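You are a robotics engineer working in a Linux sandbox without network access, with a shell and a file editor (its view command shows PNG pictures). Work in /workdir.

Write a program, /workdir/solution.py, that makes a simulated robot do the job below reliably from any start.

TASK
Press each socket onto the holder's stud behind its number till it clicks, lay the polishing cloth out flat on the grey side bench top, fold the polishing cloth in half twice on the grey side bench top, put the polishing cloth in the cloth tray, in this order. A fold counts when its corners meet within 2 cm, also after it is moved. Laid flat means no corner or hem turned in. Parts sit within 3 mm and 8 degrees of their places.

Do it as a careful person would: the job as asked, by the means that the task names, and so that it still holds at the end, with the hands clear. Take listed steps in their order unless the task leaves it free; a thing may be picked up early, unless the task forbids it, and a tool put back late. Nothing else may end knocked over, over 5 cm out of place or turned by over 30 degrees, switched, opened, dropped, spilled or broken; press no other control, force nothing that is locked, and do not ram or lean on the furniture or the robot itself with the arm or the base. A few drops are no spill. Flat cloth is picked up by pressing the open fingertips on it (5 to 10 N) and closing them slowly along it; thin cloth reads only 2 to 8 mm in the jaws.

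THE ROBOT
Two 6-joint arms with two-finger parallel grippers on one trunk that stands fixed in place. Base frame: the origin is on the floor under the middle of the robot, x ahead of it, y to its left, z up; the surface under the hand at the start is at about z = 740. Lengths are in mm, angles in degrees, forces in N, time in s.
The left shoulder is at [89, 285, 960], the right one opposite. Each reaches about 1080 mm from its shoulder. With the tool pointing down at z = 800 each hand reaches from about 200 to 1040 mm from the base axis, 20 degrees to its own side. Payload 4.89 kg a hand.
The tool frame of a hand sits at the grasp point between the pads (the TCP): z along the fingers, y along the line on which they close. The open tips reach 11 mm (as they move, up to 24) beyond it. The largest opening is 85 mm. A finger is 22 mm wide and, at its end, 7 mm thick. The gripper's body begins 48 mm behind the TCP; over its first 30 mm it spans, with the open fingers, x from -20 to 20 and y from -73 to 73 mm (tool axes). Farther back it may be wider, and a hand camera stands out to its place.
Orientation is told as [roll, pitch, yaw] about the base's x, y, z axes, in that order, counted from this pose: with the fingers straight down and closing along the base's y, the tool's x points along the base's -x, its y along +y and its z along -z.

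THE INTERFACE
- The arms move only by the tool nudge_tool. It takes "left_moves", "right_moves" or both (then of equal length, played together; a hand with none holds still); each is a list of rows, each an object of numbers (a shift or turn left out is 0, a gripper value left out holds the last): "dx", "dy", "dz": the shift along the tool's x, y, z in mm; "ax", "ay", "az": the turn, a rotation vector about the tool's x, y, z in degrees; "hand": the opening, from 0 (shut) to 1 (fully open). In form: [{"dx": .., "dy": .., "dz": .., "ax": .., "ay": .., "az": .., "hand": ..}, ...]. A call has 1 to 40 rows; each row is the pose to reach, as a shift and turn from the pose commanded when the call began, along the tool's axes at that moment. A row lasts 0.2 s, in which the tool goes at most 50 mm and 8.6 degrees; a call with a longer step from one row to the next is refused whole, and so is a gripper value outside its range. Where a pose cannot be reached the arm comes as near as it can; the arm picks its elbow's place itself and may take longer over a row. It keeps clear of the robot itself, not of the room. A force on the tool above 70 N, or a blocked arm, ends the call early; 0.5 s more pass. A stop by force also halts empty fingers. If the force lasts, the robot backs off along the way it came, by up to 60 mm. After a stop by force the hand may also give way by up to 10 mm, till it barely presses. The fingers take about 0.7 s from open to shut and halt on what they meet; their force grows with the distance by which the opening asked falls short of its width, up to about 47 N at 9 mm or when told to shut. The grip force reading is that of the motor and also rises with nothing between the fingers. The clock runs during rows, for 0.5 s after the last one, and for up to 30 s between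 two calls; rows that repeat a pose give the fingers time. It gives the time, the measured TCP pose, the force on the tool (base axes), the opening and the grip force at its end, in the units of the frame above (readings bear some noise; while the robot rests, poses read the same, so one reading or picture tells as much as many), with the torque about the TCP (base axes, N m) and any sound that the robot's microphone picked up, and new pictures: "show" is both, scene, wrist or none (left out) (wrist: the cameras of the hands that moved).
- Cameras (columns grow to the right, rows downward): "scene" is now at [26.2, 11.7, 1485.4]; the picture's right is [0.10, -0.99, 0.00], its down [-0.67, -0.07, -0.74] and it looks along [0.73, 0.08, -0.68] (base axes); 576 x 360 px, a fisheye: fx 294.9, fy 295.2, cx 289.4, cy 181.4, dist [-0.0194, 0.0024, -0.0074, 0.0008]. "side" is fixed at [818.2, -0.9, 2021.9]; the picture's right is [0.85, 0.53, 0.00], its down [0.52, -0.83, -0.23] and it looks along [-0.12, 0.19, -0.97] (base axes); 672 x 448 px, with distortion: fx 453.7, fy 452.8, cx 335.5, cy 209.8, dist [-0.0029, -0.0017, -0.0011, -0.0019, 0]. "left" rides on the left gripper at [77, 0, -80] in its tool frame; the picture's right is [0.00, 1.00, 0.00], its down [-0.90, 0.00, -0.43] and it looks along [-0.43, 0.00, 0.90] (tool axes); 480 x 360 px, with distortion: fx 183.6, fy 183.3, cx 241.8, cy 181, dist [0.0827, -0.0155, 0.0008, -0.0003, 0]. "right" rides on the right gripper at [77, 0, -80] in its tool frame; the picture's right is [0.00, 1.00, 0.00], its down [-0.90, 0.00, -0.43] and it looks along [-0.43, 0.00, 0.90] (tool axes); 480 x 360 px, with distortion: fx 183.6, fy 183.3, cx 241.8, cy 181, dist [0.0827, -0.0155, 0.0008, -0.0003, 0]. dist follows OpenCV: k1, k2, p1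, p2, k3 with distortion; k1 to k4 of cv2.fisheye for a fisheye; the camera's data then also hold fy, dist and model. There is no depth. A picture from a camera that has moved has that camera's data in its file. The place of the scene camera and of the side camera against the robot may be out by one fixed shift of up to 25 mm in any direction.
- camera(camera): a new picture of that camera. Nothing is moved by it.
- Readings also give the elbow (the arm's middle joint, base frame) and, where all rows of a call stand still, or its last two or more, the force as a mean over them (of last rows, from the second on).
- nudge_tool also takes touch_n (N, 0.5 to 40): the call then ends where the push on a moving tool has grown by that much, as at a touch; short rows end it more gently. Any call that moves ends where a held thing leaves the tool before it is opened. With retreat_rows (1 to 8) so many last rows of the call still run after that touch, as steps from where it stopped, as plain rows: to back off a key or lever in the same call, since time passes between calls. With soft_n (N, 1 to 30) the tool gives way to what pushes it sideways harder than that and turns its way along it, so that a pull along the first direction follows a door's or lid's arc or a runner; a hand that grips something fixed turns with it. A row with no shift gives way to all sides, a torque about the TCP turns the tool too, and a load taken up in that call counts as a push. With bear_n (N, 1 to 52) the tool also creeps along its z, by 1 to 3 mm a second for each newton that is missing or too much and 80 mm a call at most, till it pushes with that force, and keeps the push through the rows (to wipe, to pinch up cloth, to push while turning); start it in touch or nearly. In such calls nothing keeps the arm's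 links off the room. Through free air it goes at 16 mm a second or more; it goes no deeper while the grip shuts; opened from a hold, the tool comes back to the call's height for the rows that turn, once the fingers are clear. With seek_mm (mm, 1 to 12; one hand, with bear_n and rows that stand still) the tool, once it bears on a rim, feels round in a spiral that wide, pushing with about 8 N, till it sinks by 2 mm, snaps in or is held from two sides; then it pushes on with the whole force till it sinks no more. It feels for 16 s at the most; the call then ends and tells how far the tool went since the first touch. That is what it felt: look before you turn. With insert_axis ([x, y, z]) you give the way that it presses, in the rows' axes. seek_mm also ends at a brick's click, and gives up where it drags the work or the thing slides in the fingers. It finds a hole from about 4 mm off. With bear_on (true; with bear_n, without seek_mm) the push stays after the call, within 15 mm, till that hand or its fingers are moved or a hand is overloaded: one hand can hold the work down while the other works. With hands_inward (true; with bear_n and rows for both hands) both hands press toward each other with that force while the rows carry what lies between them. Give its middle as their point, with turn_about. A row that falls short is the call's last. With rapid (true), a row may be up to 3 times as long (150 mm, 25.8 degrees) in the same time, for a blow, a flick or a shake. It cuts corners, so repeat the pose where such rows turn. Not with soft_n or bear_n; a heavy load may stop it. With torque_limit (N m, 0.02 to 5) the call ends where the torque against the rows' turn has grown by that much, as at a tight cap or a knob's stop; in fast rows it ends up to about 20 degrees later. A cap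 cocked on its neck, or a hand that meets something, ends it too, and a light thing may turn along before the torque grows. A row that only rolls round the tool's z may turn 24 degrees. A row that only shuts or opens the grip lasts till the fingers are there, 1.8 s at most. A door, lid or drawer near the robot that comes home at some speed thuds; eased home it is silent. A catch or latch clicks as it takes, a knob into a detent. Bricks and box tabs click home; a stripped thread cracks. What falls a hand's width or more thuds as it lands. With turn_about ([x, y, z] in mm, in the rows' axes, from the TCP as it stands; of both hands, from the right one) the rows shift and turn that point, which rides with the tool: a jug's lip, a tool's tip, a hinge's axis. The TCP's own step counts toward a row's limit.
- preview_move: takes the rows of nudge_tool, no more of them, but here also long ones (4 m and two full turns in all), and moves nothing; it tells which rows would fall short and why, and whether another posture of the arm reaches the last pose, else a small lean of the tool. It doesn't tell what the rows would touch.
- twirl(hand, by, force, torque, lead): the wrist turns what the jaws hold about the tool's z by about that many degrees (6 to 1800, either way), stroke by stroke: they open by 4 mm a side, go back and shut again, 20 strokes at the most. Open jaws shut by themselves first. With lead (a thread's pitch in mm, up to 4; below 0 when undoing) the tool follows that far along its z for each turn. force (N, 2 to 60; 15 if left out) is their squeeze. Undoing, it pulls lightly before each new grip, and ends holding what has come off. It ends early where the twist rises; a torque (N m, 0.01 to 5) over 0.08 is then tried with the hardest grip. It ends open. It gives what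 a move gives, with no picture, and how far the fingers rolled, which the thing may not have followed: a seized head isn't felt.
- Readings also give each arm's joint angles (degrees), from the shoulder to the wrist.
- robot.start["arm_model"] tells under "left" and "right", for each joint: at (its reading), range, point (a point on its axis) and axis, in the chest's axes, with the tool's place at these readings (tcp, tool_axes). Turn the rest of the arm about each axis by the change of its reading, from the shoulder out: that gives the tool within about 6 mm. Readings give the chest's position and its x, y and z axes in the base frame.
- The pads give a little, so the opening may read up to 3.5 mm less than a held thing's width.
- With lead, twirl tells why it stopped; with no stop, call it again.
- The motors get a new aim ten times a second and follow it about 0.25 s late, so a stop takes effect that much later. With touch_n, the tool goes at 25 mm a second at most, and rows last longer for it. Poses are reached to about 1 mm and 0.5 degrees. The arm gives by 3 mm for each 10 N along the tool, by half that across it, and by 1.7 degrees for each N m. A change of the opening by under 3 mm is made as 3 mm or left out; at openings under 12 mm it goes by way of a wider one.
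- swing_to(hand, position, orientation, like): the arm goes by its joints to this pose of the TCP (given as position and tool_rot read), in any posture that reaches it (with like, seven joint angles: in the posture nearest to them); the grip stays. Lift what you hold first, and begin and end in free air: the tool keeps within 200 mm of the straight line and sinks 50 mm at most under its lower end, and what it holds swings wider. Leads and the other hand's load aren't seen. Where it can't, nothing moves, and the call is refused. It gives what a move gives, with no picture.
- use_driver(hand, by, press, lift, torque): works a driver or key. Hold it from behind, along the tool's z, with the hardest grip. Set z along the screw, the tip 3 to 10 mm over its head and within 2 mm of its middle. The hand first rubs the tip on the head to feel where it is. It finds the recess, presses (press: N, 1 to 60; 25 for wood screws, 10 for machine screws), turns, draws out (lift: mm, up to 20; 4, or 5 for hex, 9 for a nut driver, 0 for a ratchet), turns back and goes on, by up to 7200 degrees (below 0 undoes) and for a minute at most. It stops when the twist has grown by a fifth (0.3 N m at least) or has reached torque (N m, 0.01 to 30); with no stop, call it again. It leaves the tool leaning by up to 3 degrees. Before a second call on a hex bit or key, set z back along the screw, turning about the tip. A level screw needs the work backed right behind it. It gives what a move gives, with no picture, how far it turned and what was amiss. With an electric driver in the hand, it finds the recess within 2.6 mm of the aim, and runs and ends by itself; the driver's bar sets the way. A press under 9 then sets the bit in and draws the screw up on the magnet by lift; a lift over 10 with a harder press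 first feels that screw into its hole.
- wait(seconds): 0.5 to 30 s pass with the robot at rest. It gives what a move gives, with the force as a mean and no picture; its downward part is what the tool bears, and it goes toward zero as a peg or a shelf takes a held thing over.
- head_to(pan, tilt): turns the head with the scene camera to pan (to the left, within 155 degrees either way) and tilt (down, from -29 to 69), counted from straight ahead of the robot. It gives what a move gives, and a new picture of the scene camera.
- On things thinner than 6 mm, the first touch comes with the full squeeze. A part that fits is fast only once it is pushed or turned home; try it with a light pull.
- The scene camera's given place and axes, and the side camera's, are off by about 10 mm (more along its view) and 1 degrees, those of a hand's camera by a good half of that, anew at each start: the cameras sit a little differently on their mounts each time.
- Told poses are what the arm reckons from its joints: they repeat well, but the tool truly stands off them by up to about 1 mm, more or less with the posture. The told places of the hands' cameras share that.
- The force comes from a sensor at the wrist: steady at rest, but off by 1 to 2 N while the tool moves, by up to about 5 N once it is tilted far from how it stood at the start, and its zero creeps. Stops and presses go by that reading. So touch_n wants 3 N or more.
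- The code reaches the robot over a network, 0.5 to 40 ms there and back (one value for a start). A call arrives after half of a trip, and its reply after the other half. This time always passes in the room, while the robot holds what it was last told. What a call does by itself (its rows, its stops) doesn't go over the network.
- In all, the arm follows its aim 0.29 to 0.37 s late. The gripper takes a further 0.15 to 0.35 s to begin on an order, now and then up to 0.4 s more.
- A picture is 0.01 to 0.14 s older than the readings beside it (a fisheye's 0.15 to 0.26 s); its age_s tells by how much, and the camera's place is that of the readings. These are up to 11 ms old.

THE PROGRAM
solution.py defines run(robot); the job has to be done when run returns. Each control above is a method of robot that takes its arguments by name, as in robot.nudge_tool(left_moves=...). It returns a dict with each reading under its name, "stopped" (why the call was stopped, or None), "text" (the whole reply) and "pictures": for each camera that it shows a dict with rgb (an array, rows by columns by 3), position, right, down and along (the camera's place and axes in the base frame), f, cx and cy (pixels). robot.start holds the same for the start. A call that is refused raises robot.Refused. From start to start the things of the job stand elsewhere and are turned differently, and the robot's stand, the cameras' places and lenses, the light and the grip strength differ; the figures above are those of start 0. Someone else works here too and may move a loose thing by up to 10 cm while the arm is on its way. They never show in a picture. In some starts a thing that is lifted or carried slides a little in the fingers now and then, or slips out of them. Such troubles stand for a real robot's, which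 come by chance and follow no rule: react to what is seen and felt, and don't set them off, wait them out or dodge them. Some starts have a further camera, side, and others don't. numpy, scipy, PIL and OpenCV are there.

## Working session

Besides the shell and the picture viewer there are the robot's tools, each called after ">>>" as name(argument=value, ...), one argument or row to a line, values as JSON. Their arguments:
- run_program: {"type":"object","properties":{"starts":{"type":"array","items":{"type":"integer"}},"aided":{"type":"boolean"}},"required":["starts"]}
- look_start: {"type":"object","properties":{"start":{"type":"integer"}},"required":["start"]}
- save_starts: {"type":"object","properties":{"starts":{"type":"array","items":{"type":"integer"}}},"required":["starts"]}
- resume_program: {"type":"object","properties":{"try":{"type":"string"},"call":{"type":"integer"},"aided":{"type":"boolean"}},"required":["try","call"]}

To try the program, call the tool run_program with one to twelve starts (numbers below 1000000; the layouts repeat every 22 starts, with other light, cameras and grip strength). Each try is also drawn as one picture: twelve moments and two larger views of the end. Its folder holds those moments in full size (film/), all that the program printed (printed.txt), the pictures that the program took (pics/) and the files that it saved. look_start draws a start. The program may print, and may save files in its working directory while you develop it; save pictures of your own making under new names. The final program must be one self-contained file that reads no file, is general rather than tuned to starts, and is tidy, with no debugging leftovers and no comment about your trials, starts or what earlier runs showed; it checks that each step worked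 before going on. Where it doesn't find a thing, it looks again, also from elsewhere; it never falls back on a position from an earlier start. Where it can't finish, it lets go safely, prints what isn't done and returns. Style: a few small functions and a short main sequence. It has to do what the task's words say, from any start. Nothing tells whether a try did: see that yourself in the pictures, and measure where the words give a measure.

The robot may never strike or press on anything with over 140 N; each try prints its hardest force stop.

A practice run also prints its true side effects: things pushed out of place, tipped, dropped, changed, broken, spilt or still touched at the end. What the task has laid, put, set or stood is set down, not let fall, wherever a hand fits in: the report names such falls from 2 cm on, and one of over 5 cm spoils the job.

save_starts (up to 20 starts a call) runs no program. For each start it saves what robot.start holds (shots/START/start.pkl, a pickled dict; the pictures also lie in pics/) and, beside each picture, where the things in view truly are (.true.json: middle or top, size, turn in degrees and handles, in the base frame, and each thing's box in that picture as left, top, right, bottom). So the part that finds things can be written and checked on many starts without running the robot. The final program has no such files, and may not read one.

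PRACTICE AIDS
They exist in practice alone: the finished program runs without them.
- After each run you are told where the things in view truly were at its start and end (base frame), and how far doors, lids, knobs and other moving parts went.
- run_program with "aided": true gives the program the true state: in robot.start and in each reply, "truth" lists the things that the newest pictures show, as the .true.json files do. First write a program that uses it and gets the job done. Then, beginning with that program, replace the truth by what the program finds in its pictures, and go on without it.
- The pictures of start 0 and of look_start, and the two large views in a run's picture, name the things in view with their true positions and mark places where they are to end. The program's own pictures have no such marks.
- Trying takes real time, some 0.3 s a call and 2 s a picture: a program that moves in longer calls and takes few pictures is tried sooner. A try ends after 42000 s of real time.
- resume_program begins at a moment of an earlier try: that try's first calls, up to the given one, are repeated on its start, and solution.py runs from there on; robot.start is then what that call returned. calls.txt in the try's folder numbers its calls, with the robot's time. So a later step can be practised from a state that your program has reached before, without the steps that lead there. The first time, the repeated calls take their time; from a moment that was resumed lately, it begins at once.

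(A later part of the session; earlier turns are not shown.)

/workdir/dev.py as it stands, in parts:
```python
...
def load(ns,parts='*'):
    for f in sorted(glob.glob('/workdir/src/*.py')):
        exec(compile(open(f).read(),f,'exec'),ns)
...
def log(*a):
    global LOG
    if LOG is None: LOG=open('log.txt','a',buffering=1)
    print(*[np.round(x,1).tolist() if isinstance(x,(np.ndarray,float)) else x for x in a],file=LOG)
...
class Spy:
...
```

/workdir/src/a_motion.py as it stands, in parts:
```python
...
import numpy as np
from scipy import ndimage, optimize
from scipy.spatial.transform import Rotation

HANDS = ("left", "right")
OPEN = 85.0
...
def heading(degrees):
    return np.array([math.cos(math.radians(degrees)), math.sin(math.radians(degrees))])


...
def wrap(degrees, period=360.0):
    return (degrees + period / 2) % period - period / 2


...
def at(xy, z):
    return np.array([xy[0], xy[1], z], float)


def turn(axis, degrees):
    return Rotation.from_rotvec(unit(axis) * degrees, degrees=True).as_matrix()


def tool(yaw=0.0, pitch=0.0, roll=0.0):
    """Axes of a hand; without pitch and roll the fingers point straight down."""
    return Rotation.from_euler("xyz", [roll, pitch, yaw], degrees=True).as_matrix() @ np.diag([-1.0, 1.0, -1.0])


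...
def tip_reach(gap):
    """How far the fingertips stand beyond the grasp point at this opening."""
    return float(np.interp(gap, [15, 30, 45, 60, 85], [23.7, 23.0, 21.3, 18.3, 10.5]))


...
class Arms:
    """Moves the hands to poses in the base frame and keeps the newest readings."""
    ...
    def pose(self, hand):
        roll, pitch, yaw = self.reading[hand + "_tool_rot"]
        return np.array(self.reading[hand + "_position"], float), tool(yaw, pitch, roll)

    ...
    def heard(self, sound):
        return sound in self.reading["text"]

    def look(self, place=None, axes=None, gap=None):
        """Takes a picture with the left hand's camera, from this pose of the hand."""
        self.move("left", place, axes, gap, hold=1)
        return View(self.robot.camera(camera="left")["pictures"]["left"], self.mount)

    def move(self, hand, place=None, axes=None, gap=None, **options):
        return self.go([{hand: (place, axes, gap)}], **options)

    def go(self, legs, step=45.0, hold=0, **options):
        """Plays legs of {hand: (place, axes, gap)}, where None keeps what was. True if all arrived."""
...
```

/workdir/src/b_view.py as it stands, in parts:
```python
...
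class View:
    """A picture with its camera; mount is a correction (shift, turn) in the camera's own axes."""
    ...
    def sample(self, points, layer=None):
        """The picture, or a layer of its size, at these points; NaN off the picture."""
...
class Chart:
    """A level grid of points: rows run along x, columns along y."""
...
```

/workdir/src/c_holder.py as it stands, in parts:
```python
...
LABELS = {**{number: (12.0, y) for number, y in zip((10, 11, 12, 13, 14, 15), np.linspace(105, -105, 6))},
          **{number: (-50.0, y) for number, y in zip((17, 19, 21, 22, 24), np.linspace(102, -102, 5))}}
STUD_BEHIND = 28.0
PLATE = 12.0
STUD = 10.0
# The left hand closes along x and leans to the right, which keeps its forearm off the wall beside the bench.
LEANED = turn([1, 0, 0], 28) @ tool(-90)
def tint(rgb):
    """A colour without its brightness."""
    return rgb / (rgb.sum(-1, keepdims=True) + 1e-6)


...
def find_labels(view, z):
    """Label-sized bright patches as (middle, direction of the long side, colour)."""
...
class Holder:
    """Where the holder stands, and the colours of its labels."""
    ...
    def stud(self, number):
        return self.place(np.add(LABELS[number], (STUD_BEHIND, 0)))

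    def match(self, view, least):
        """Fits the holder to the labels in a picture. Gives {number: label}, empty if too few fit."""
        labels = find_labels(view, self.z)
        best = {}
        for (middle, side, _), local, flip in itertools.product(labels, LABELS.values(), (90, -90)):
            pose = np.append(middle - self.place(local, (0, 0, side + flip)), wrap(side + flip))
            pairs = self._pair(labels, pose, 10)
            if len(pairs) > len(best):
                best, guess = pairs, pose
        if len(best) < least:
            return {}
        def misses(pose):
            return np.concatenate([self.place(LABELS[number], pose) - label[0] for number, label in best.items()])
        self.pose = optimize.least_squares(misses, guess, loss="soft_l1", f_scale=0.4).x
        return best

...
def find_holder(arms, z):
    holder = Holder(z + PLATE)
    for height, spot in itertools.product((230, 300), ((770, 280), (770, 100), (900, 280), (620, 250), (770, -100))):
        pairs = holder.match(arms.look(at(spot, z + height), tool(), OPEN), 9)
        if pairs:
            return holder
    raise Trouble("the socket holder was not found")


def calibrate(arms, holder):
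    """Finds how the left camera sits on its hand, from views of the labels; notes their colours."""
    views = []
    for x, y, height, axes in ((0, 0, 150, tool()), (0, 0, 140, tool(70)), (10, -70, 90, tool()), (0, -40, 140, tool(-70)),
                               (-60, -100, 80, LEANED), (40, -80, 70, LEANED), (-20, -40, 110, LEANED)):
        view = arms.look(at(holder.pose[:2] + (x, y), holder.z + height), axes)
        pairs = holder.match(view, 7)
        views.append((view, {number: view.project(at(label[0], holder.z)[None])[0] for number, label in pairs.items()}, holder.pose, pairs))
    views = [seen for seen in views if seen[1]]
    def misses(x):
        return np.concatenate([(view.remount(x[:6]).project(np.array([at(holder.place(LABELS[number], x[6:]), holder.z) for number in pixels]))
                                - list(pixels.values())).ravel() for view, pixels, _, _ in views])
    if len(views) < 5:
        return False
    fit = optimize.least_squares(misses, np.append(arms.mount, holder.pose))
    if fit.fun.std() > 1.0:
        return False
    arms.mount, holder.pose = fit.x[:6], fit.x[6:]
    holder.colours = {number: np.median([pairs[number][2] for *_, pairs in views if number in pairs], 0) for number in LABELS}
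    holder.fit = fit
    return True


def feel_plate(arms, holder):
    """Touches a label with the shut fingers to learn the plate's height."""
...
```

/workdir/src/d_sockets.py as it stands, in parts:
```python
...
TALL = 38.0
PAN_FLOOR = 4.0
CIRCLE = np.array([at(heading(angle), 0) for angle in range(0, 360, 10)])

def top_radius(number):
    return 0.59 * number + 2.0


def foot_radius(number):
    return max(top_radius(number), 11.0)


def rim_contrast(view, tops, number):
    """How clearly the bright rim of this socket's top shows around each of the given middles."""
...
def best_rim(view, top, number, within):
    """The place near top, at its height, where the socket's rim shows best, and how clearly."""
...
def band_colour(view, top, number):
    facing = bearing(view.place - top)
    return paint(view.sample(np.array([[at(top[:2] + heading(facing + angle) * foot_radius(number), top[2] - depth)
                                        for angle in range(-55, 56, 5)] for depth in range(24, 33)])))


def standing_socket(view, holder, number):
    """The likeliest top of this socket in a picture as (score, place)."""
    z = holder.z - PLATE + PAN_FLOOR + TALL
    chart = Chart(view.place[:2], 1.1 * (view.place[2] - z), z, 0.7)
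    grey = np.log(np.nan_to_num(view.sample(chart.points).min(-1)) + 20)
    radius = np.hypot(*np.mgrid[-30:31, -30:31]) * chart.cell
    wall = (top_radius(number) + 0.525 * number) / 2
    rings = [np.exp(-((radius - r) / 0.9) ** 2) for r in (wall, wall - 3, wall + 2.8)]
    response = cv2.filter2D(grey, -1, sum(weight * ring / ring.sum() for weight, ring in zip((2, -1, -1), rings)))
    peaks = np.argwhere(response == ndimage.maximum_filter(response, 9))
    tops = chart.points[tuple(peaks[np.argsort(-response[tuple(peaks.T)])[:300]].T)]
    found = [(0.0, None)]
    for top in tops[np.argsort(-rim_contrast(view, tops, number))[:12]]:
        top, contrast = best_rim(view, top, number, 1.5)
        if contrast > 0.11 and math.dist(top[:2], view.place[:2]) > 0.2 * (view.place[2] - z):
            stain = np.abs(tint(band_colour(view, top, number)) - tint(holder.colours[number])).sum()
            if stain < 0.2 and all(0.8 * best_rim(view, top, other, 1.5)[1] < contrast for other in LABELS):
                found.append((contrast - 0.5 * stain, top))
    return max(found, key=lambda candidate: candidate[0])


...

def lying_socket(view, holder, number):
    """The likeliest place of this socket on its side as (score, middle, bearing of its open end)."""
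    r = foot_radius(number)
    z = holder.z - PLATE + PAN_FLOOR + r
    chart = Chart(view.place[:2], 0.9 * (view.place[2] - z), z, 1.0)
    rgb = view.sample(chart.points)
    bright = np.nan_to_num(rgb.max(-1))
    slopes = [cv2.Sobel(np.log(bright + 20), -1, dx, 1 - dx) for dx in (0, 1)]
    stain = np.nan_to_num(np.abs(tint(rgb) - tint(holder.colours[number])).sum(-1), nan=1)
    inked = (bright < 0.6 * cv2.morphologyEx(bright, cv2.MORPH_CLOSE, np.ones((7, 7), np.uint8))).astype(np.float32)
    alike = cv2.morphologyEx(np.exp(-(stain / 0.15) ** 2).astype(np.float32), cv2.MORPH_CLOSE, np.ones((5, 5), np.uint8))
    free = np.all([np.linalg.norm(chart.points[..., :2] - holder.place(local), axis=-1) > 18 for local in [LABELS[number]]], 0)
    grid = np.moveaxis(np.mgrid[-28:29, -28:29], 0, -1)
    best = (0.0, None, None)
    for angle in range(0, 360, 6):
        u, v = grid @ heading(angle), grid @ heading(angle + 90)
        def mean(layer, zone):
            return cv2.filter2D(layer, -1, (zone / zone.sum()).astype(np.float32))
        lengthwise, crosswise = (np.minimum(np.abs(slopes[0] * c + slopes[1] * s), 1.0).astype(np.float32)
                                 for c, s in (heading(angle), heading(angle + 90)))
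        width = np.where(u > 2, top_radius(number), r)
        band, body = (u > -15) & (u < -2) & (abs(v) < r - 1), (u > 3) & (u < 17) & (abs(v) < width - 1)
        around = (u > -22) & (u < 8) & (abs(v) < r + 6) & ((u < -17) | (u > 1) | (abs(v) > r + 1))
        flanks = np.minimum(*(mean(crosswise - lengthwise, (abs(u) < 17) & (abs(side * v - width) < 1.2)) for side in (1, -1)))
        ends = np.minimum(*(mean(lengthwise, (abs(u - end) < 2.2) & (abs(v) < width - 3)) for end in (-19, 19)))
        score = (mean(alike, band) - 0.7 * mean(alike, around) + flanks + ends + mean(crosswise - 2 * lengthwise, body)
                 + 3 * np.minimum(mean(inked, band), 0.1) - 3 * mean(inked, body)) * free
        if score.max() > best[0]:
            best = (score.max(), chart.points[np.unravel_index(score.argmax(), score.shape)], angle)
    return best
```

View /workdir/pics/a.png

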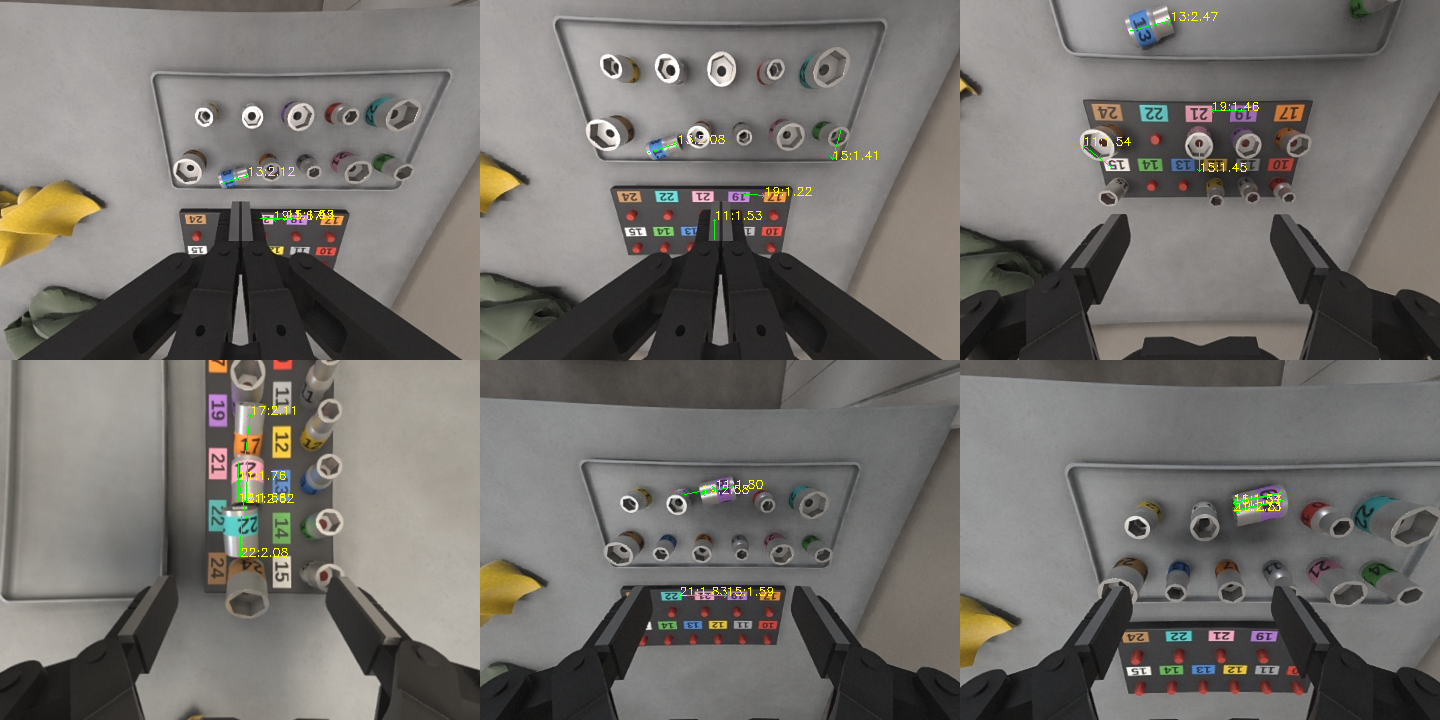

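```bash
cd /workdir && python3 - <<'E'
import re
s=open('src/d_sockets.py').read()
a=s.index("def standing_socket"); b=s.index("def lying_socket")
s=s[:a]+'''def standing_socket(view, holder, number, floor):
    """The likeliest place of this socket, standing on that floor, as (score, top, None). From 1 on, it is there."""
    z = floor + TALL
    chart = Chart(view.place[:2], 1.1 * (view.place[2] - z), z, 0.7)
    grey = np.log(np.nan_to_num(view.sample(chart.points).min(-1)) + 20)
    radius = np.hypot(*np.mgrid[-30:31, -30:31]) * chart.cell
    wall = (top_radius(number) + 0.525 * number) / 2
    rings = [np.exp(-((radius - r) / 0.9) ** 2) for r in (wall, wall - 3, wall + 2.8)]
    response = cv2.filter2D(grey, -1, sum(weight * ring / ring.sum() for weight, ring in zip((2, -1, -1), rings)))
    peaks = np.argwhere(response == ndimage.maximum_filter(response, 9))
    tops = chart.points[tuple(peaks[np.argsort(-response[tuple(peaks.T)])[:300]].T)]
    best = (0.0, None, None)
    for top in tops[np.argsort(-rim_contrast(view, tops, number))[:10]]:
        stain = np.abs(tint(band_colour(view, top, number)) - tint(holder.colours[number])).sum()
        if stain < 0.2 and math.dist(top[:2], view.place[:2]) > 0.2 * (view.place[2] - z):
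            top, contrast = best_rim(view, top, number, 1.5)
            score = (contrast - 0.5 * stain) / 0.12
            if score > max(best[0], 0.8) and all(0.8 * best_rim(view, top, other, 1.5)[1] < contrast for other in LABELS):
                best = (score, top, None)
    return best


'''+s[b:]
s=s.replace('''def lying_socket(view, holder, number):
    """The likeliest place of this socket on its side as (score, middle, bearing of its open end)."""
    r = foot_radius(number)
    z = holder.z - PLATE + PAN_FLOOR + r
    chart = Chart(view.place[:2], 0.9 * (view.place[2] - z), z, 1.0)
''','''def lying_socket(view, holder, number, floor):
    """The likeliest place of this socket on its side as (score, middle, bearing of its open end). From 1 on, it is there."""
    r = foot_radius(number)
    chart = Chart(view.place[:2], 0.8 * (view.place[2] - floor), floor + r, 1.0)
''')
s=s.replace('''    free = np.all([np.linalg.norm(chart.points[..., :2] - holder.place(local), axis=-1) > 18 for local in [LABELS[number]]], 0)
''','''    greyish = np.ptp(tint(holder.colours[number])) < 0.06
    free = np.all([np.linalg.norm(chart.points[..., :2] - holder.place(LABELS[other]), axis=-1) > (45 if greyish else 18)
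                   for other in (LABELS if greyish else [number])], 0) & (cv2.blur(bright, (25, 25)) > 0.6 * np.median(bright[bright > 0]))
''').replace("- 3 * mean(inked, body)) * free","- 3 * mean(inked, body)) * free / (1.5 if greyish else 1.9)")
s=s.replace("PAN_FLOOR = 4.0\n","")
s+='''

def search(arms, holder, numbers, last=None):
    """Looks for sockets where one was last, before the holder, then all round. Gives {number: (place, bearing if lying)}."""
    before = [holder.place(spot) for spot in ((-220, -170), (-120, -90), (-220, -10), (-120, 50))]
    around = [holder.place((x, y * side)) for x, side in ((-260, 1), (-130, -1), (0, 1), (120, -1)) for y in (-390, -260, -130, 0, 130)[::side]]
    near = [] if last is None else [last[:2] + (-45, -90), last[:2] + (45, -20)]
    found = {}
    for spots in (near, before, around):
        views = [arms.look(at(holder.off_wall(spot), holder.z + 95), LEANED, 60) for spot in spots]
        for finder, floors in ((standing_socket, (PAN, 0)), (lying_socket, (PAN,))):
            for number in [number for number in numbers if number not in found and views]:
                score, *where = max((finder(view, holder, number, holder.z + floor) for view in views for floor in floors), key=lambda seen: seen[0])
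                if score >= 1:
                    found[number] = where
        if len(found) == len(numbers):
            break
    return found
'''
open('src/d_sockets.py','w').write(s)
s=open('src/c_holder.py').read()
s=s.replace('''PLATE = 12.0
STUD = 10.0
''','''# Heights of the bench top, the pan's floor and the studs' tops, counted from the plate.
BENCH, PAN, STUD = -12.0, -8.0, 10.0
''').replace("Holder(z + PLATE)","Holder(z - BENCH)")
s=s.replace('''    def match(self''','''    def off_wall(self, spot):
        return np.minimum(spot, (np.inf, self.pose[1] + 140))

    def match(self''')
s=s.replace("view = arms.look(at(holder.pose[:2] + (x, y), holder.z + height), axes)","view = arms.look(at(holder.pose[:2] + (x, y), holder.z + height), axes, OPEN)").replace("pairs = holder.match(view, 7)","pairs = holder.match(view, 6)")
open('src/c_holder.py','w').write(s)
s=open('src/a_motion.py').read()
s=s.replace("from scipy import ndimage, optimize\n","from scipy import ndimage, optimize\nfrom scipy.sparse import csgraph\n")
open('src/a_motion.py','w').write(s)
E
sed -i 's/holder.place((x, y \* side))/holder.place((x, y))/' src/d_sockets.py
cat > src/e_fit.py <<'E'


# ---------------------------------------------------------------- handling the sockets

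UP = np.array([0.0, 0.0, 1.0])


def obstacles(holder, loose, fitted):
    """Sockets as (place, radius)."""
    return ([(place[:2], foot_radius(number) if lying is None else 22.0) for number, (place, lying) in loose.items()]
            + [(holder.stud(number), foot_radius(number)) for number in fitted])


def low_way(start, end, circles, leftmost):
    """Corners of a short way that keeps out of the circles; None if there is none."""
    nodes = [start, end] + [middle + heading(angle) * (radius + 4) for middle, radius in circles for angle in range(0, 360, 45)]
    nodes = np.array(nodes[:2] + [node for node in nodes[2:] if node[1] < leftmost])
    steps = nodes[None] - nodes[:, None]
    lengths = np.linalg.norm(steps, axis=-1) + 1e-3
    free = np.ones(lengths.shape, bool)
    for middle, radius in circles:
        share = np.clip(((middle - nodes[:, None]) * steps).sum(-1) / lengths ** 2, 0, 1)
        free &= np.linalg.norm(nodes[:, None] + share[..., None] * steps - middle, axis=-1) > radius
    total, onward = csgraph.dijkstra((lengths + 5) * free, indices=1, return_predecessors=True)
    if total[0] > 3 * lengths[0, 1] + 200:
        return None
    way = [onward[0]]
    while way[-1] != 1:
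        way.append(onward[way[-1]])
    return nodes[way]


def holds(arms, number):
    return abs(arms.gap("left") - 2 * foot_radius(number)) < 4


def carry(arms, holder, number, held, goal, axes, others):
    """Takes the held socket to above goal, low between the others where there is room. held is its top in the hand's axes."""
    place, now = arms.aim["left"]
    start = (place + now @ held)[:2]
    circles = [(middle, radius + foot_radius(number) + 14) for middle, radius in others]
    studs = [(stud, foot_radius(number) + 6) for stud in map(holder.stud, LABELS) if min(math.dist(stud, start), math.dist(stud, goal)) > 26]
    way = low_way(start, goal, circles + studs, holder.pose[1] + 150)
    low = holder.z + STUD + 7 + TALL
    z = low if way is not None else holder.z + 2 * TALL + 10
    tops = [at(corner, z) for corner in ([goal] if way is None else way)] + [at(goal, low)] * (way is None)
    legs = [{"left": (at(start, z) - now @ held, None, None)}] + [{"left": (top - axes @ held, axes, None)} for top in tops]
    return arms.go(legs, step=24, hold=1) and holds(arms, number)


def let_go(arms, number):
    for _ in range(3):
        if arms.move("left", gap=2 * foot_radius(number) + 11):
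            break
    arms.move("left", arms.aim["left"][0] + 65 * UP, step=25)


def set_down(arms, number, depth=45):
    arms.move("left", arms.aim["left"][0] - depth * UP, step=2.5, touch_n=4)
    let_go(arms, number)


def top_in_hand(arms, number, held):
    """Sees the held socket's top near where it is expected. Gives it in the hand's axes, and the picture."""
    view = View(arms.robot.camera(camera="left")["pictures"]["left"], arms.mount)
    place, axes = arms.pose("left")
    return axes.T @ (best_rim(view, place + axes @ held, number, 4)[0] - place), view


def take(arms, holder, number, top, others):
    """Grips a standing socket. Gives its top in the hand's axes, or None."""
    def room(yaw):
        fingers = [top[:2] + side * heading(yaw) * (foot_radius(number) + 9) + heading(yaw + 90) * along for side in (1, -1) for along in (-15, -4, 7)]
        return min([12] + [math.dist(finger, middle) - radius for finger in fingers for middle, radius in others])
    axes = turn(UP, max((0, 15, -15, 30, -30, 45, -45, 65, -65, 90), key=room)) @ LEANED
    offset = (22 - TALL) * UP - 11.5 * axes[:, 2]
    views = [arms.look(top + offset + (shift, 0, 62), axes, 2 * foot_radius(number) + 12) for shift in (-70, 0)]
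    pairs = [[best_rim(view, at(top, holder.z + floor + TALL), number, 8) for view in views] for floor in (BENCH, PAN, 0)]
    (first, one), (second, other) = min(pairs, key=lambda pair: math.dist(pair[0][0], pair[1][0]))
    if min(one, other) < 0.11 or math.dist(first, second) > 3:
        return None
    top = (first + second) / 2
    arms.move("left", top + offset + 12 * UP, step=18)
    arms.move("left", top + offset, step=4, touch_n=8)
    arms.move("left", gap=0)
    if not holds(arms, number):
        let_go(arms, number)
        return None
    place, axes = arms.pose("left")
    return top_in_hand(arms, number, axes.T @ (top - place))[0]


def press_top(arms, holder, number):
    """Presses a socket that has started on its stud with the fingertips' lower edge. True if it clicks."""
    axes = turn(UP, holder.pose[2]) @ LEANED
    gap = max(1.1 * number - 6, 4)
    place = at(holder.stud(number), holder.z + TALL) - tip_reach(gap) * axes[:, 2] + 11 * axes[:, 0]
    arms.move("left", place + 22 * UP, axes, gap, hold=4)
    arms.move("left", place - 35 * UP, step=4.5, touch_n=40)
    clicked = arms.heard("snap")
    arms.move("left", place + 55 * UP)
    return clicked


def fit(arms, holder, number, top, others):
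    """Takes a standing socket to its stud and presses it on. True if it clicked."""
    held = take(arms, holder, number, top, others)
    if held is None:
        return False
    grip = arms.aim["left"][1]
    lookout = holder.place((-81, min(LABELS[number][1], 10)))
    if carry(arms, holder, number, held, lookout, turn(UP, holder.pose[2]) @ LEANED, others):
        seen, view = top_in_hand(arms, number, held)
        if math.dist(seen, held) < 1.2 and holder.match(view, 3):
            if carry(arms, holder, number, held, holder.stud(number), turn(UP, holder.pose[2]) @ LEANED, others):
                place, axes = arms.aim["left"]
                arms.move("left", place - 42 * UP, step=2.5, touch_n=32)
                clicked = arms.heard("snap")
                seen = top_in_hand(arms, number, held)[0]
                dev.log('PRESS',number,clicked,place[2]-arms.pose("left")[0][2],seen-held,held)
                if clicked or (place[2] - arms.pose("left")[0][2] > 8.5 and math.dist(seen, held) < 1.5):
                    let_go(arms, number)
                    return clicked or press_top(arms, holder, number)
    if holds(arms, number) and carry(arms, holder, number, held, top[:2], grip, others):
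        set_down(arms, number)
    else:
        let_go(arms, number)
    return False


def grip_lying(arms, number, middle, axes):
    """Closes the hand across a lying socket, the fingertips just above what it lies on."""
    lowest = 11 * abs(axes[2, 0]) + (foot_radius(number) + 17) * abs(axes[2, 1])
    place = middle - axes[:, 2] * (tip_reach(30) - (foot_radius(number) - 2 - lowest) / -axes[2, 2])
    arms.go([{"left": (place + 110 * UP, tool(), 2 * foot_radius(number) + 20)}, {"left": (None, axes, None)}, {"left": (place + 30 * UP, None, None)}])
    arms.move("left", place, step=4, touch_n=6)
    arms.move("left", gap=0)
    if not holds(arms, number):
        let_go(arms, number)
    return holds(arms, number)


def swing_socket(arms, number, middle, goal, spin, height):
    """Lifts the gripped socket's middle to that height, turns it by spin on the way to above goal, and sets it down."""
    place, axes = arms.aim["left"]
    legs = []
    for share in np.linspace(0, 1, 7):
        part = Rotation.from_rotvec(share * Rotation.from_matrix(spin).as_rotvec()).as_matrix()
        legs.append({"left": (at(middle[:2] + share * (goal - middle[:2]), height) + part @ (place - middle), part @ axes, None)})
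    arms.go(legs, step=20)
    if holds(arms, number):
        set_down(arms, number, height - middle[2] + 15)
    else:
        let_go(arms, number)


def right_up(arms, holder, number, middle, spot, crowded):
    """Lays a lying socket at the free spot with its open end to the robot; if it lies so and there is room, stands it up."""
    view = arms.look(at(holder.off_wall(middle[:2] + (0, -45)), holder.z + 60), LEANED, OPEN)
    score, middle, open_end = lying_socket(view, holder, number, holder.z + PAN)
    dev.log('LYING',number,score*100,middle,open_end)
    if score < 0.9:
        return
    yaw = wrap(open_end - 180)
    if not crowded and abs(yaw) < 30 and math.dist(middle[:2], spot) < 40:
        axes = tool(yaw, -35)
        if grip_lying(arms, number, middle, axes):
            spin = turn(UP, -90 - yaw) @ turn(at(heading(yaw + 90), 0), 90)
            swing_socket(arms, number, middle, spot + (0, 40), spin, holder.z + 32)
        return
    grip, spin = (yaw, -yaw) if abs(yaw) < 135 else (wrap(yaw + 180), -math.copysign(90, yaw))
    lean = 0 if middle[1] < holder.pose[1] + 40 else 12 + 16 * abs(heading(open_end)[1])
    if grip_lying(arms, number, middle, turn([1, 0, 0], lean) @ tool(grip)):
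        swing_socket(arms, number, middle, spot, turn(UP, spin), holder.z + (62 if crowded else 36))


def fit_sockets(arms, holder):
    """Gives the numbers of the sockets that could not be fitted."""
    loose = search(arms, holder, list(LABELS))
    if not loose:
        return list(LABELS)
    homes = {number: place[:2] for number, (place, _) in loose.items()}
    clearing = np.mean(list(homes.values()), 0) - (0, 40)
    fitted, tries = [], dict.fromkeys(LABELS, 0)
    def urgency(number):
        place, lying = loose[number]
        in_the_way = abs((place[:2] - holder.pose[:2]) @ heading(holder.pose[2])) < 105 and math.dist(place[:2], holder.pose[:2]) < 170
        return in_the_way, lying is None, LABELS[number][0], round((place[0] - clearing[0]) / 50)
    while any(tries[number] < 8 for number in loose):
        number = max((number for number in loose if tries[number] < 8), key=urgency)
        tries[number] += 1
        place, lying = loose.pop(number)
        dev.log('NEXT',number,place,lying)
        if lying is not None:
            crowded = any(other[1] is None for other in loose.values())
            right_up(arms, holder, number, place, homes[number] if crowded else clearing, crowded)
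        elif fit(arms, holder, number, place, obstacles(holder, loose, fitted)):
            fitted.append(number)
            continue
        loose.update(search(arms, holder, [number], arms.pose("left")[0]))
    return [number for number in LABELS if number not in fitted]
E
cat > solution.py <<'E'
import sys; sys.path.insert(0,'/workdir')
import dev; dev.load(globals())
from dev import log
def run(robot):
    robot=dev.Spy(robot); arms=Arms(robot)
    arms.move('right',[520,-420,1030])
    holder=find_holder(arms,740)
    feel_plate(arms,holder); log('z',holder.z)
    log('cal',calibrate(arms,holder),str(arms.mount.round(2).tolist()),holder.pose,str(holder.fit.fun.std()))
    log(holder.colours)
    print(fit_sockets(arms,holder))
    arms.look(at(holder.place((-20,-130)),holder.z+130),LEANED,85)
E
python3 -c "
import dev; dev.load(globals())
print(tool(0,-35).round(2), (turn(UP,-90)@turn([0,1,0],90)@tool(0,-35)).round(2), turn([0,1,0],90)@[-1,0,0])
print(low_way(np.array([0.,0]),np.array([200.,0]),[(np.array([100.,5]),30)],500))"
```

```text
[[-0.82  0.    0.57]
 [ 0.    1.    0.  ]
 [-0.57  0.   -0.82]] [[-0.    1.   -0.  ]
 [ 0.57  0.    0.82]
 [ 0.82  0.   -0.57]] [-2.22044605e-16  0.00000000e+00  1.00000000e+00]
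[[100. -29.]
 [200.   0.]]
```

```bash
cd /workdir && sed -i 's/place - 42 \* UP/place - 48 * UP/; s/if grip_lying(arms, number, middle, axes):/if grip_lying(arms, number, middle + 4 * at(heading(yaw), 0), axes):/; s/if grip_lying(arms, number, middle, turn/if grip_lying(arms, number, middle + 4 * at(heading(yaw), 0), turn/' src/e_fit.py && grep -n "grip_lying(" src/e_fit.py
```

```text
131:def grip_lying(arms, number, middle, axes):
167:        if grip_lying(arms, number, middle + 4 * at(heading(yaw), 0), axes):
173:    if grip_lying(arms, number, middle + 4 * at(heading(yaw), 0), turn([1, 0, 0], lean) @ tool(grip)):
```

>>> run_program(
  starts=[1,16,2,3],
  aided=true,
)

```text
start 1: the program crashed; ended at 30 s after 20 calls; force stops 0; side effects: none; picture: runs/012_start1/film.png
truly, at the start (base frame, mm): ten millimetre socket middle [670.0, 499.0, 763.0], turned -90.0 degrees; eleven millimetre socket middle [730.0, 475.0, 763.0], turned -53.0 degrees; twelve millimetre socket middle [670.0, 353.0, 763.0], turned -16.0 degrees; thirteen millimetre socket middle [748.0, 382.0, 755.0], turned 107.0 degrees; fourteen millimetre socket middle [730.0, 572.0, 763.0], turned 58.0 degrees; fifteen millimetre socket middle [670.0, 402.0, 763.0], turned 95.0 degrees; seventeen millimetre socket middle [730.0, 426.0, 763.0], turned 132.0 degrees; nineteen millimetre socket middle [670.0, 450.0, 763.0], turned 169.0 degrees; twenty-one millimetre socket middle [730.0, 523.0, 763.0], turned -154.0 degrees; twenty-two millimetre socket middle [670.0, 547.0, 763.0], turned -117.0 degrees; twenty-four millimetre socket middle [730.0, 329.0, 763.0], turned -80.0 degrees; polishing cloth middle [800.0, 58.0, 760.0], its own corners [[809.0, 188.0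, 741.0], [790.0, 68.0, 741.0], [742.0, -65.0, 741.0], [789.0, -46.0, 752.0]], 20% lying open; grey side bench top top [913.0, 145.0, 740.0], turned -90.0 degrees; cloth tray inside top [772.0, -231.0, 744.0], turned -77.0 degrees; cloth tray middle [772.0, -231.0, 757.0], turned -77.0 degrees; draining pan middle [700.0, 450.0, 746.0], turned -90.0 degrees
truly, at the end (base frame, mm): ten millimetre socket middle [670.0, 499.0, 763.0], turned -90.0 degrees; eleven millimetre socket middle [730.0, 475.0, 763.0], turned -53.0 degrees; twelve millimetre socket middle [670.0, 353.0, 763.0], turned -16.0 degrees; thirteen millimetre socket middle [748.0, 382.0, 755.0], turned 107.0 degrees; fourteen millimetre socket middle [730.0, 572.0, 763.0], turned 58.0 degrees; fifteen millimetre socket middle [670.0, 402.0, 763.0], turned 95.0 degrees; seventeen millimetre socket middle [730.0, 426.0, 763.0], turned 132.0 degrees; nineteen millimetre socket middle [670.0, 450.0, 763.0], turned 169.0 degrees; twenty-one millimetre socket middle [730.0, 523.0, 763.0], turned -154.0 degrees; twenty-two millimetre socket middle [670.0, 547.0, 763.0], turned -117.0 degrees; twenty-four millimetre socket middle [730.0, 329.0, 763.0], turned -80.0 degrees; polishing cloth middle [800.0, 58.0, 760.0], its own corners [[809.0, 188.0, 741.0], [790.0, 68.0, 741.0], [742.0, -65.0, 741.0], [789.0, -46.0, 752.0]], 20% lying open; grey side bench top top [913.0, 145.0, 740.0], turned -90.0 degrees; cloth tray inside top [772.0, -231.0, 744.0], turned -77.0 degrees; socket holder middle [870.0, 425.0, 751.0], turned -90.0 degrees; draining pan middle [700.0, 450.0, 746.0], turned -90.0 degrees
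Traceback (most recent call last):
  File "solution.py", line 9, in run
    log('cal',calibrate(arms,holder),str(arms.mount.round(2).tolist()),holder.pose,str(holder.fit.fun.std()))
                                                                                       ^^^^^^^^^^
AttributeError: 'Holder' object has no attribute 'fit'

start 16: the program ran to its end; ended at 1090 s after 694 calls; force stops 0; side effects: none; picture: runs/012_start16/film.png
truly, at the start (base frame, mm): ten millimetre socket middle [570.0, 499.0, 763.0], turned -90.0 degrees; eleven millimetre socket middle [630.0, 475.0, 763.0], turned -53.0 degrees; twelve millimetre socket middle [570.0, 354.0, 763.0], turned -16.0 degrees; thirteen millimetre socket middle [630.0, 378.0, 763.0], turned 21.0 degrees; fourteen millimetre socket middle [630.0, 572.0, 763.0], turned 58.0 degrees; fifteen millimetre socket middle [570.0, 402.0, 763.0], turned 95.0 degrees; seventeen millimetre socket middle [630.0, 426.0, 763.0], turned 132.0 degrees; nineteen millimetre socket middle [560.0, 446.0, 757.0], turned -75.0 degrees; twenty-one millimetre socket middle [630.0, 523.0, 763.0], turned -154.0 degrees; twenty-two millimetre socket middle [570.0, 548.0, 763.0], turned -117.0 degrees; twenty-four millimetre socket middle [630.0, 329.0, 763.0], turned -80.0 degrees; polishing cloth middle [698.0, 61.0, 762.0], its own corners [[709.0, 188.0, 741.0], [690.0, 68.0, 741.0], [638.0, -51.0, 749.0], [656.0, -25.0, 756.0]], 18% lying open; grey side bench top top [813.0, 145.0, 740.0], turned -90.0 degrees; cloth tray inside top [680.0, -194.0, 744.0], turned -110.0 degrees; draining pan middle [600.0, 450.0, 746.0], turned -90.0 degrees; socket holder middle [770.0, 425.0, 751.0], turned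 -90.0 degrees
truly, at the end (base frame, mm): ten millimetre socket middle [793.0, 523.0, 763.0], turned 125.0 degrees; eleven millimetre socket middle [813.0, 506.0, 772.0], turned -64.0 degrees; twelve millimetre socket middle [803.0, 465.0, 771.0], turned -27.0 degrees; thirteen millimetre socket middle [794.0, 424.0, 771.0], turned 8.0 degrees; fourteen millimetre socket middle [785.0, 383.0, 771.0], turned 36.0 degrees; fifteen millimetre socket middle [776.0, 342.0, 771.0], turned 91.0 degrees; seventeen millimetre socket middle [760.0, 558.0, 771.0], turned 119.0 degrees; nineteen millimetre socket middle [604.0, 526.0, 757.0], turned -72.0 degrees; twenty-one millimetre socket middle [586.0, 579.0, 758.0], turned 106.0 degrees; twenty-two millimetre socket middle [727.0, 408.0, 771.0], turned -133.0 degrees; twenty-four millimetre socket middle [716.0, 358.0, 771.0], turned -91.0 degrees; polishing cloth middle [698.0, 61.0, 762.0], its own corners [[709.0, 188.0, 741.0], [690.0, 68.0, 741.0], [638.0, -51.0, 749.0], [656.0, -25.0, 756.0]], 18% lying open; grey side bench top top [813.0, 145.0, 740.0], turned -90.0 degrees; cloth tray inside top [680.0, -194.0, 744.0], turned -110.0 degrees; socket holder middle [760.0, 453.0, 751.0], turned -102.0 degrees; draining pan middle [588.0, 444.0, 746.0], turned -84.0 degrees
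[10, 19, 21]

start 2: the program crashed; ended at 32 s after 20 calls; force stops 0; side effects: none; picture: runs/012_start2/film.png
truly, at the start (base frame, mm): ten millimetre socket middle [620.0, 499.0, 763.0], turned -90.0 degrees; eleven millimetre socket middle [680.0, 475.0, 763.0], turned -53.0 degrees; twelve millimetre socket middle [620.0, 353.0, 763.0], turned -16.0 degrees; thirteen millimetre socket middle [680.0, 378.0, 763.0], turned 21.0 degrees; fourteen millimetre socket middle [680.0, 572.0, 763.0], turned 58.0 degrees; fifteen millimetre socket middle [620.0, 402.0, 763.0], turned 95.0 degrees; seventeen millimetre socket middle [680.0, 426.0, 763.0], turned 132.0 degrees; nineteen millimetre socket middle [620.0, 450.0, 763.0], turned 169.0 degrees; twenty-one millimetre socket middle [680.0, 523.0, 763.0], turned -154.0 degrees; twenty-two millimetre socket middle [620.0, 547.0, 763.0], turned -117.0 degrees; twenty-four millimetre socket middle [680.0, 329.0, 763.0], turned -80.0 degrees; polishing cloth middle [742.0, 70.0, 763.0], its own corners [[759.0, 188.0, 741.0], [739.0, 68.0, 741.0], [687.0, -33.0, 779.0], [702.0, 130.0, 750.0]], 20% lying open; grey side bench top top [863.0, 145.0, 740.0], turned -90.0 degrees; cloth tray inside top [733.0, -155.0, 744.0], turned -94.0 degrees; cloth tray middle [733.0, -155.0, 757.0], turned -94.0 degrees; draining pan middle [650.0, 450.0, 746.0], turned -90.0 degrees
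truly, at the end (base frame, mm): ten millimetre socket middle [620.0, 499.0, 763.0], turned -90.0 degrees; eleven millimetre socket middle [680.0, 475.0, 763.0], turned -53.0 degrees; twelve millimetre socket middle [620.0, 353.0, 763.0], turned -16.0 degrees; thirteen millimetre socket middle [680.0, 378.0, 763.0], turned 21.0 degrees; fourteen millimetre socket middle [680.0, 572.0, 763.0], turned 58.0 degrees; fifteen millimetre socket middle [620.0, 402.0, 763.0], turned 95.0 degrees; seventeen millimetre socket middle [680.0, 426.0, 763.0], turned 132.0 degrees; nineteen millimetre socket middle [620.0, 450.0, 763.0], turned 169.0 degrees; twenty-one millimetre socket middle [680.0, 523.0, 763.0], turned -154.0 degrees; twenty-two millimetre socket middle [620.0, 547.0, 763.0], turned -117.0 degrees; twenty-four millimetre socket middle [680.0, 329.0, 763.0], turned -80.0 degrees; polishing cloth middle [742.0, 70.0, 763.0], its own corners [[759.0, 188.0, 741.0], [739.0, 68.0, 741.0], [687.0, -33.0, 779.0], [702.0, 130.0, 750.0]], 20% lying open; grey side bench top top [863.0, 145.0, 740.0], turned -90.0 degrees; cloth tray inside top [733.0, -155.0, 744.0], turned -94.0 degrees; socket holder middle [820.0, 425.0, 751.0], turned -90.0 degrees; draining pan middle [650.0, 450.0, 746.0], turned -90.0 degrees
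Traceback (most recent call last):
  File "solution.py", line 9, in run
    log('cal',calibrate(arms,holder),str(arms.mount.round(2).tolist()),holder.pose,str(holder.fit.fun.std()))
                                                                                       ^^^^^^^^^^
AttributeError: 'Holder' object has no attribute 'fit'

start 3: the program ran to its end; ended at 546 s after 445 calls; force stops 3, the hardest at 70 N; side effects: none; picture: runs/012_start3/film.png
truly, at the start (base frame, mm): ten millimetre socket middle [620.0, 399.0, 763.0], turned -90.0 degrees; eleven millimetre socket middle [680.0, 375.0, 763.0], turned -53.0 degrees; twelve millimetre socket middle [620.0, 253.0, 763.0], turned -16.0 degrees; thirteen millimetre socket middle [680.0, 278.0, 763.0], turned 21.0 degrees; fourteen millimetre socket middle [680.0, 472.0, 763.0], turned 58.0 degrees; fifteen millimetre socket middle [620.0, 302.0, 763.0], turned 95.0 degrees; seventeen millimetre socket middle [680.0, 326.0, 763.0], turned 132.0 degrees; nineteen millimetre socket middle [620.0, 350.0, 763.0], turned 169.0 degrees; twenty-one millimetre socket middle [680.0, 423.0, 763.0], turned -154.0 degrees; twenty-two millimetre socket middle [620.0, 447.0, 763.0], turned -117.0 degrees; twenty-four millimetre socket middle [680.0, 229.0, 763.0], turned -80.0 degrees; polishing cloth middle [750.0, -42.0, 760.0], its own corners [[759.0, 88.0, 741.0], [740.0, -32.0, 741.0], [692.0, -165.0, 741.0], [739.0, -146.0, 752.0]], 20% lying open; grey side bench top top [863.0, 45.0, 740.0], turned -90.0 degrees; cloth tray inside top [737.0, -315.0, 744.0], turned -102.0 degrees; draining pan middle [650.0, 350.0, 746.0], turned -90.0 degrees; cloth tray middle [737.0, -315.0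, 757.0], turned -102.0 degrees
truly, at the end (base frame, mm): ten millimetre socket middle [857.0, 433.0, 771.0], turned -108.0 degrees; eleven millimetre socket middle [853.0, 391.0, 771.0], turned -57.0 degrees; twelve millimetre socket middle [850.0, 349.0, 771.0], turned -20.0 degrees; thirteen millimetre socket middle [846.0, 308.0, 771.0], turned 10.0 degrees; fourteen millimetre socket middle [842.0, 266.0, 771.0], turned 49.0 degrees; fifteen millimetre socket middle [838.0, 224.0, 771.0], turned 97.0 degrees; seventeen millimetre socket middle [795.0, 436.0, 771.0], turned 128.0 degrees; nineteen millimetre socket middle [791.0, 385.0, 771.0], turned 163.0 degrees; twenty-one millimetre socket middle [786.0, 334.0, 771.0], turned -164.0 degrees; twenty-two millimetre socket middle [781.0, 283.0, 771.0], turned -121.0 degrees; twenty-four millimetre socket middle [777.0, 233.0, 771.0], turned -83.0 degrees; polishing cloth middle [750.0, -42.0, 760.0], its own corners [[759.0, 88.0, 741.0], [740.0, -32.0, 741.0], [692.0, -165.0, 741.0], [739.0, -146.0, 752.0]], 20% lying open; grey side bench top top [863.0, 45.0, 740.0], turned -90.0 degrees; cloth tray inside top [737.0, -315.0, 744.0], turned -102.0 degrees; socket holder middle [808.0, 332.0, 751.0], turned -95.0 degrees; draining pan middle [658.0, 349.0, 746.0], turned -89.0 degrees
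[]
```

```bash
cd /workdir && cat > t7.py <<'E'
import dev,pickle,glob,sys,numpy as np,cv2
dev.load(globals())
for d in sys.argv[1:]:
    h=Holder(752.5); ims=[]
    for f in sorted(glob.glob(d+'/p*left.pkl'))[1:8]:
        v=View(pickle.load(open(f,'rb'))); L=find_labels(v,h.z); p=h.match(v,1); print(len(L),sorted(p),h.pose.round(1),end=' | ')
    print()
E
python3 t7.py runs/012_start1 runs/012_start2; for s in 3 16; do echo == $s; grep -E '^(NEXT|PRESS|LYING)|passed its|left the|leant|blocked' runs/012_start$s/log.txt | sed -E 's/ r\[[^]]*\]//; s/nudge_ //; s/stops so far[^|]*\|//; s/, /,/g' | cut -c1-150 | head -48; done
```

```text
11 [10, 11, 12, 13, 14, 15, 17, 19, 21, 22, 24] [ 8.650e+02  4.237e+02 -3.000e-01] | 11 [10, 11, 12, 13, 14, 15, 17, 19, 21, 22, 24] [ 8.701e+02  4.205e+02 -4.000e-01] | 10 [10, 11, 12, 13, 14, 15, 19, 21, 22, 24] [ 8.656e+02  4.246e+02 -3.000e-01] | 9 [10, 11, 12, 13, 14, 17, 19, 21, 22] [ 8.664e+02  3.872e+02 -1.000e-01] | 8 [12, 13, 14, 15, 19, 21, 22, 24] [ 8.693e+02  4.306e+02 -1.000e-01] | 10 [10, 11, 12, 13, 14, 15, 17, 19, 21, 22] [867.9 430.8   0. ] | 11 [10, 11, 12, 13, 14, 15, 17, 19, 21, 22, 24] [ 8.685e+02  4.293e+02 -1.000e-01] | 
11 [10, 11, 12, 13, 14, 15, 17, 19, 21, 22, 24] [816.9 420.9  -0. ] | 11 [10, 11, 12, 13, 14, 15, 17, 19, 21, 22, 24] [822.5 418.6  -0. ] | 11 [10, 11, 12, 13, 14, 15, 17, 19, 21, 22, 24] [817.2 420.6  -0. ] | 9 [10, 11, 12, 13, 14, 17, 19, 21, 22] [8.173e+02 3.839e+02 2.000e-01] | 8 [12, 13, 14, 15, 19, 21, 22, 24] [ 8.187e+02  4.279e+02 -1.000e-01] | 9 [10, 11, 12, 13, 14, 17, 19, 21, 22] [8.181e+02 3.846e+02 6.000e-01] | 11 [10, 11, 12, 13, 14, 15, 17, 19, 21, 22, 24] [818.4 428.    0. ] | 
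== 3
NEXT 11 [679.5,374.7,782.2] None
#40 fit t=60.5 (6s) L[860.8,381.3,778.0] F[-2.4,-2.7,5.8] g21.5/43 touch_n=32 heard: snap |  stopped in row 18 (left hand): the force on the tool pass
PRESS 11 True 23.6 [-1.0,1.2,-0.5] [6.9,-0.4,-2.7]
NEXT 13 [679.1,277.5,782.2] None
PRESS 13 True 21.1 [-0.9,0.6,-0.5] [6.6,0.0,-3.2]
NEXT 14 [680.0,471.4,782.2] None
#70 fit t=100.2 (6s) L[860.6,258.1,778.3] F[-4.6,-0.6,2.6] g21.5/43 touch_n=32  stopped in row 16 (left hand): the force on the tool passed its limit 
PRESS 14 False 22.2 [3.2,2.3,1.7] [6.2,-0.4,-4.3]
NEXT 14 [681.6,469.8,782.2] None
#91 fit t=130.9 (8s) L[861.2,254.7,777.7] F[-5.8,-0.1,5.8] g22.0/43 touch_n=32 heard: snap |  stopped in row 19 (left hand): the force on the tool pas
PRESS 14 True 23.6 [-0.8,0.8,-0.4] [7.1,-0.8,-2.9]
NEXT 10 [619.9,398.9,782.2] None
NEXT 10 [689.6,372.8,782.2] None
NEXT 10 [805.9,223.9,790.2] None
NEXT 10 [786.0,217.4,790.2] None
NEXT 10 [737.3,336.5,782.2] None
NEXT 10 [738.9,336.0,782.2] None
PRESS 10 True 15.3 [0.8,0.3,0.5] [7.1,-0.5,-2.1]
NEXT 12 [619.3,252.9,782.2] None
NEXT 12 [630.2,252.2,782.2] None
NEXT 12 [629.5,253.3,782.2] None
PRESS 12 True 19.8 [0.5,0.4,0.3] [7.6,0.8,-2.7]
NEXT 15 [619.7,301.2,782.2] None
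NEXT 15 [626.1,297.4,790.2] None
PRESS 15 False 18.7 [3.6,1.5,1.9] [4.7,0.5,-1.9]
NEXT 15 [622.4,293.1,790.2] None
PRESS 15 True 21.9 [-0.6,-0.2,-0.3] [7.7,0.6,-2.6]
NEXT 17 [679.9,326.2,782.2] None
NEXT 21 [679.8,423.2,782.2] None
NEXT 24 [680.3,229.2,782.2] None
NEXT 17 [689.2,325.9,782.2] None
PRESS 17 True 17.2 [0.6,0.6,0.3] [6.5,-0.3,-2.7]
NEXT 21 [680.4,423.2,782.2] None
PRESS 21 False 14.8 [1.2,-5.1,0.6] [6.4,0.4,-4.6]
NEXT 24 [691.2,228.7,782.2] None
PRESS 24 True 23.9 [-1.2,0.6,-0.7] [7.7,-0.5,-2.6]
NEXT 21 [680.7,419.2,782.2] None
PRESS 21 False 16.2 [0.6,-5.1,0.3] [6.3,0.6,-5.5]
NEXT 21 [682.0,408.7,782.2] None
PRESS 21 True 17.3 [0.5,-0.1,0.3] [7.0,0.4,-2.4]
NEXT 19 [619.4,350.2,782.2] None
NEXT 22 [620.2,447.2,782.2] None
PRESS 22 True 17.3 [0.2,0.2,0.1] [8.1,0.6,-2.1]
NEXT 19 [620.5,352.7,782.2] None
NEXT 19 [620.1,352.6,782.2] None
PRESS 19 True 17.3 [1.5,0.6,0.8] [7.1,-0.1,-3.1]
== 16
NEXT 11 [630.2,475.3,790.5] None
PRESS 11 True 22.2 [-1.8,0.1,-1.0] [7.0,0.4,-2.8]
NEXT 13 [629.0,377.6,782.5] None
PRESS 13 True 17.8 [0.6,1.0,0.3] [4.4,-0.0,0.7]
NEXT 14 [629.5,570.7,782.5] None
PRESS 14 False 15.4 [-3.6,-5.0,-1.9] [5.3,-0.6,-4.5]
NEXT 14 [629.1,568.1,782.5] None
PRESS 14 True 23.5 [-1.4,0.2,-0.8] [7.2,-0.7,-2.8]
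NEXT 10 [569.3,498.4,782.5] None
PRESS 10 False 15.6 [-1.9,-2.7,-1.0] [6.5,-0.8,-5.7]
NEXT 12 [568.9,352.6,782.5] None
PRESS 12 True 21.7 [-1.4,0.5,-0.8] [7.6,-1.3,-3.2]
NEXT 15 [569.2,400.9,782.5] None
NEXT 10 [568.3,495.8,782.5] None
NEXT 15 [569.6,402.9,782.5] None
PRESS 15 False 21.9 [-3.5,-0.4,-1.9] [6.9,0.5,-2.4]
NEXT 10 [567.1,497.0,782.5] None
PRESS 10 False 13.7 [-0.6,-0.3,-0.3] [6.8,-0.4,-3.5]
NEXT 10 [743.4,453.6,790.5] None
NEXT 10 [722.1,354.3,790.5] None
NEXT 10 [743.5,453.5,790.5] None
NEXT 10 [722.1,354.3,790.5] None
NEXT 10 [722.1,354.5,790.5] None
NEXT 24 [629.9,328.6,782.5] None
NEXT 24 [629.2,327.5,782.5] None
PRESS 24 False 10.3 [0.3,0.2,0.1] [8.0,-0.4,-2.3]
NEXT 15 [565.1,404.8,790.5] None
PRESS 15 True 19.1 [-0.2,0.6,-0.1] [7.5,-0.4,-3.8]
NEXT 17 [629.7,424.9,782.5] None
PRESS 17 True 17.3 [0.1,0.1,0.1] [4.5,0.1,0.5]
NEXT 19 [625.9,518.9,790.5] None
NEXT 21 [629.4,522.4,782.5] None
#390 carry t=491.2 (2s) L[668.3,473.5,801.4] F[0.6,0.3,-0.2] g0.0/27 stopped in row 6 (left hand): the held thing left the tool; the commanded pose is
NEXT 21 [713.0,482.8,758.8] 78
LYING 21 102.31131 [628.5,491.3,758.8] 330
NEXT 21 [712.5,483.4,758.8] 78
LYING 21 97.202835 [625.4,518.0,758.8] 240
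NEXT 22 [570.1,547.0,782.5] None
NEXT 22 [569.5,548.8,782.5] None
PRESS 22 True 17.0 [1.7,-0.5,0.9] [7.3,-0.5,-3.0]
NEXT 21 [632.8,520.3,758.8] 180
LYING 21 83.03982 [629.8,521.4,758.8] 180
NEXT 21 [633.0,521.3,758.8] 180
LYING 21 82.61751 [629.1,520.7,758.8] 180
NEXT 21 [632.8,521.7,758.8] 180
LYING 21 82.888794 [630.0,521.0,758.8] 180
NEXT 21 [632.2,521.4,758.8] 180
LYING 21 83.086754 [630.0,521.2,758.8] 180
```

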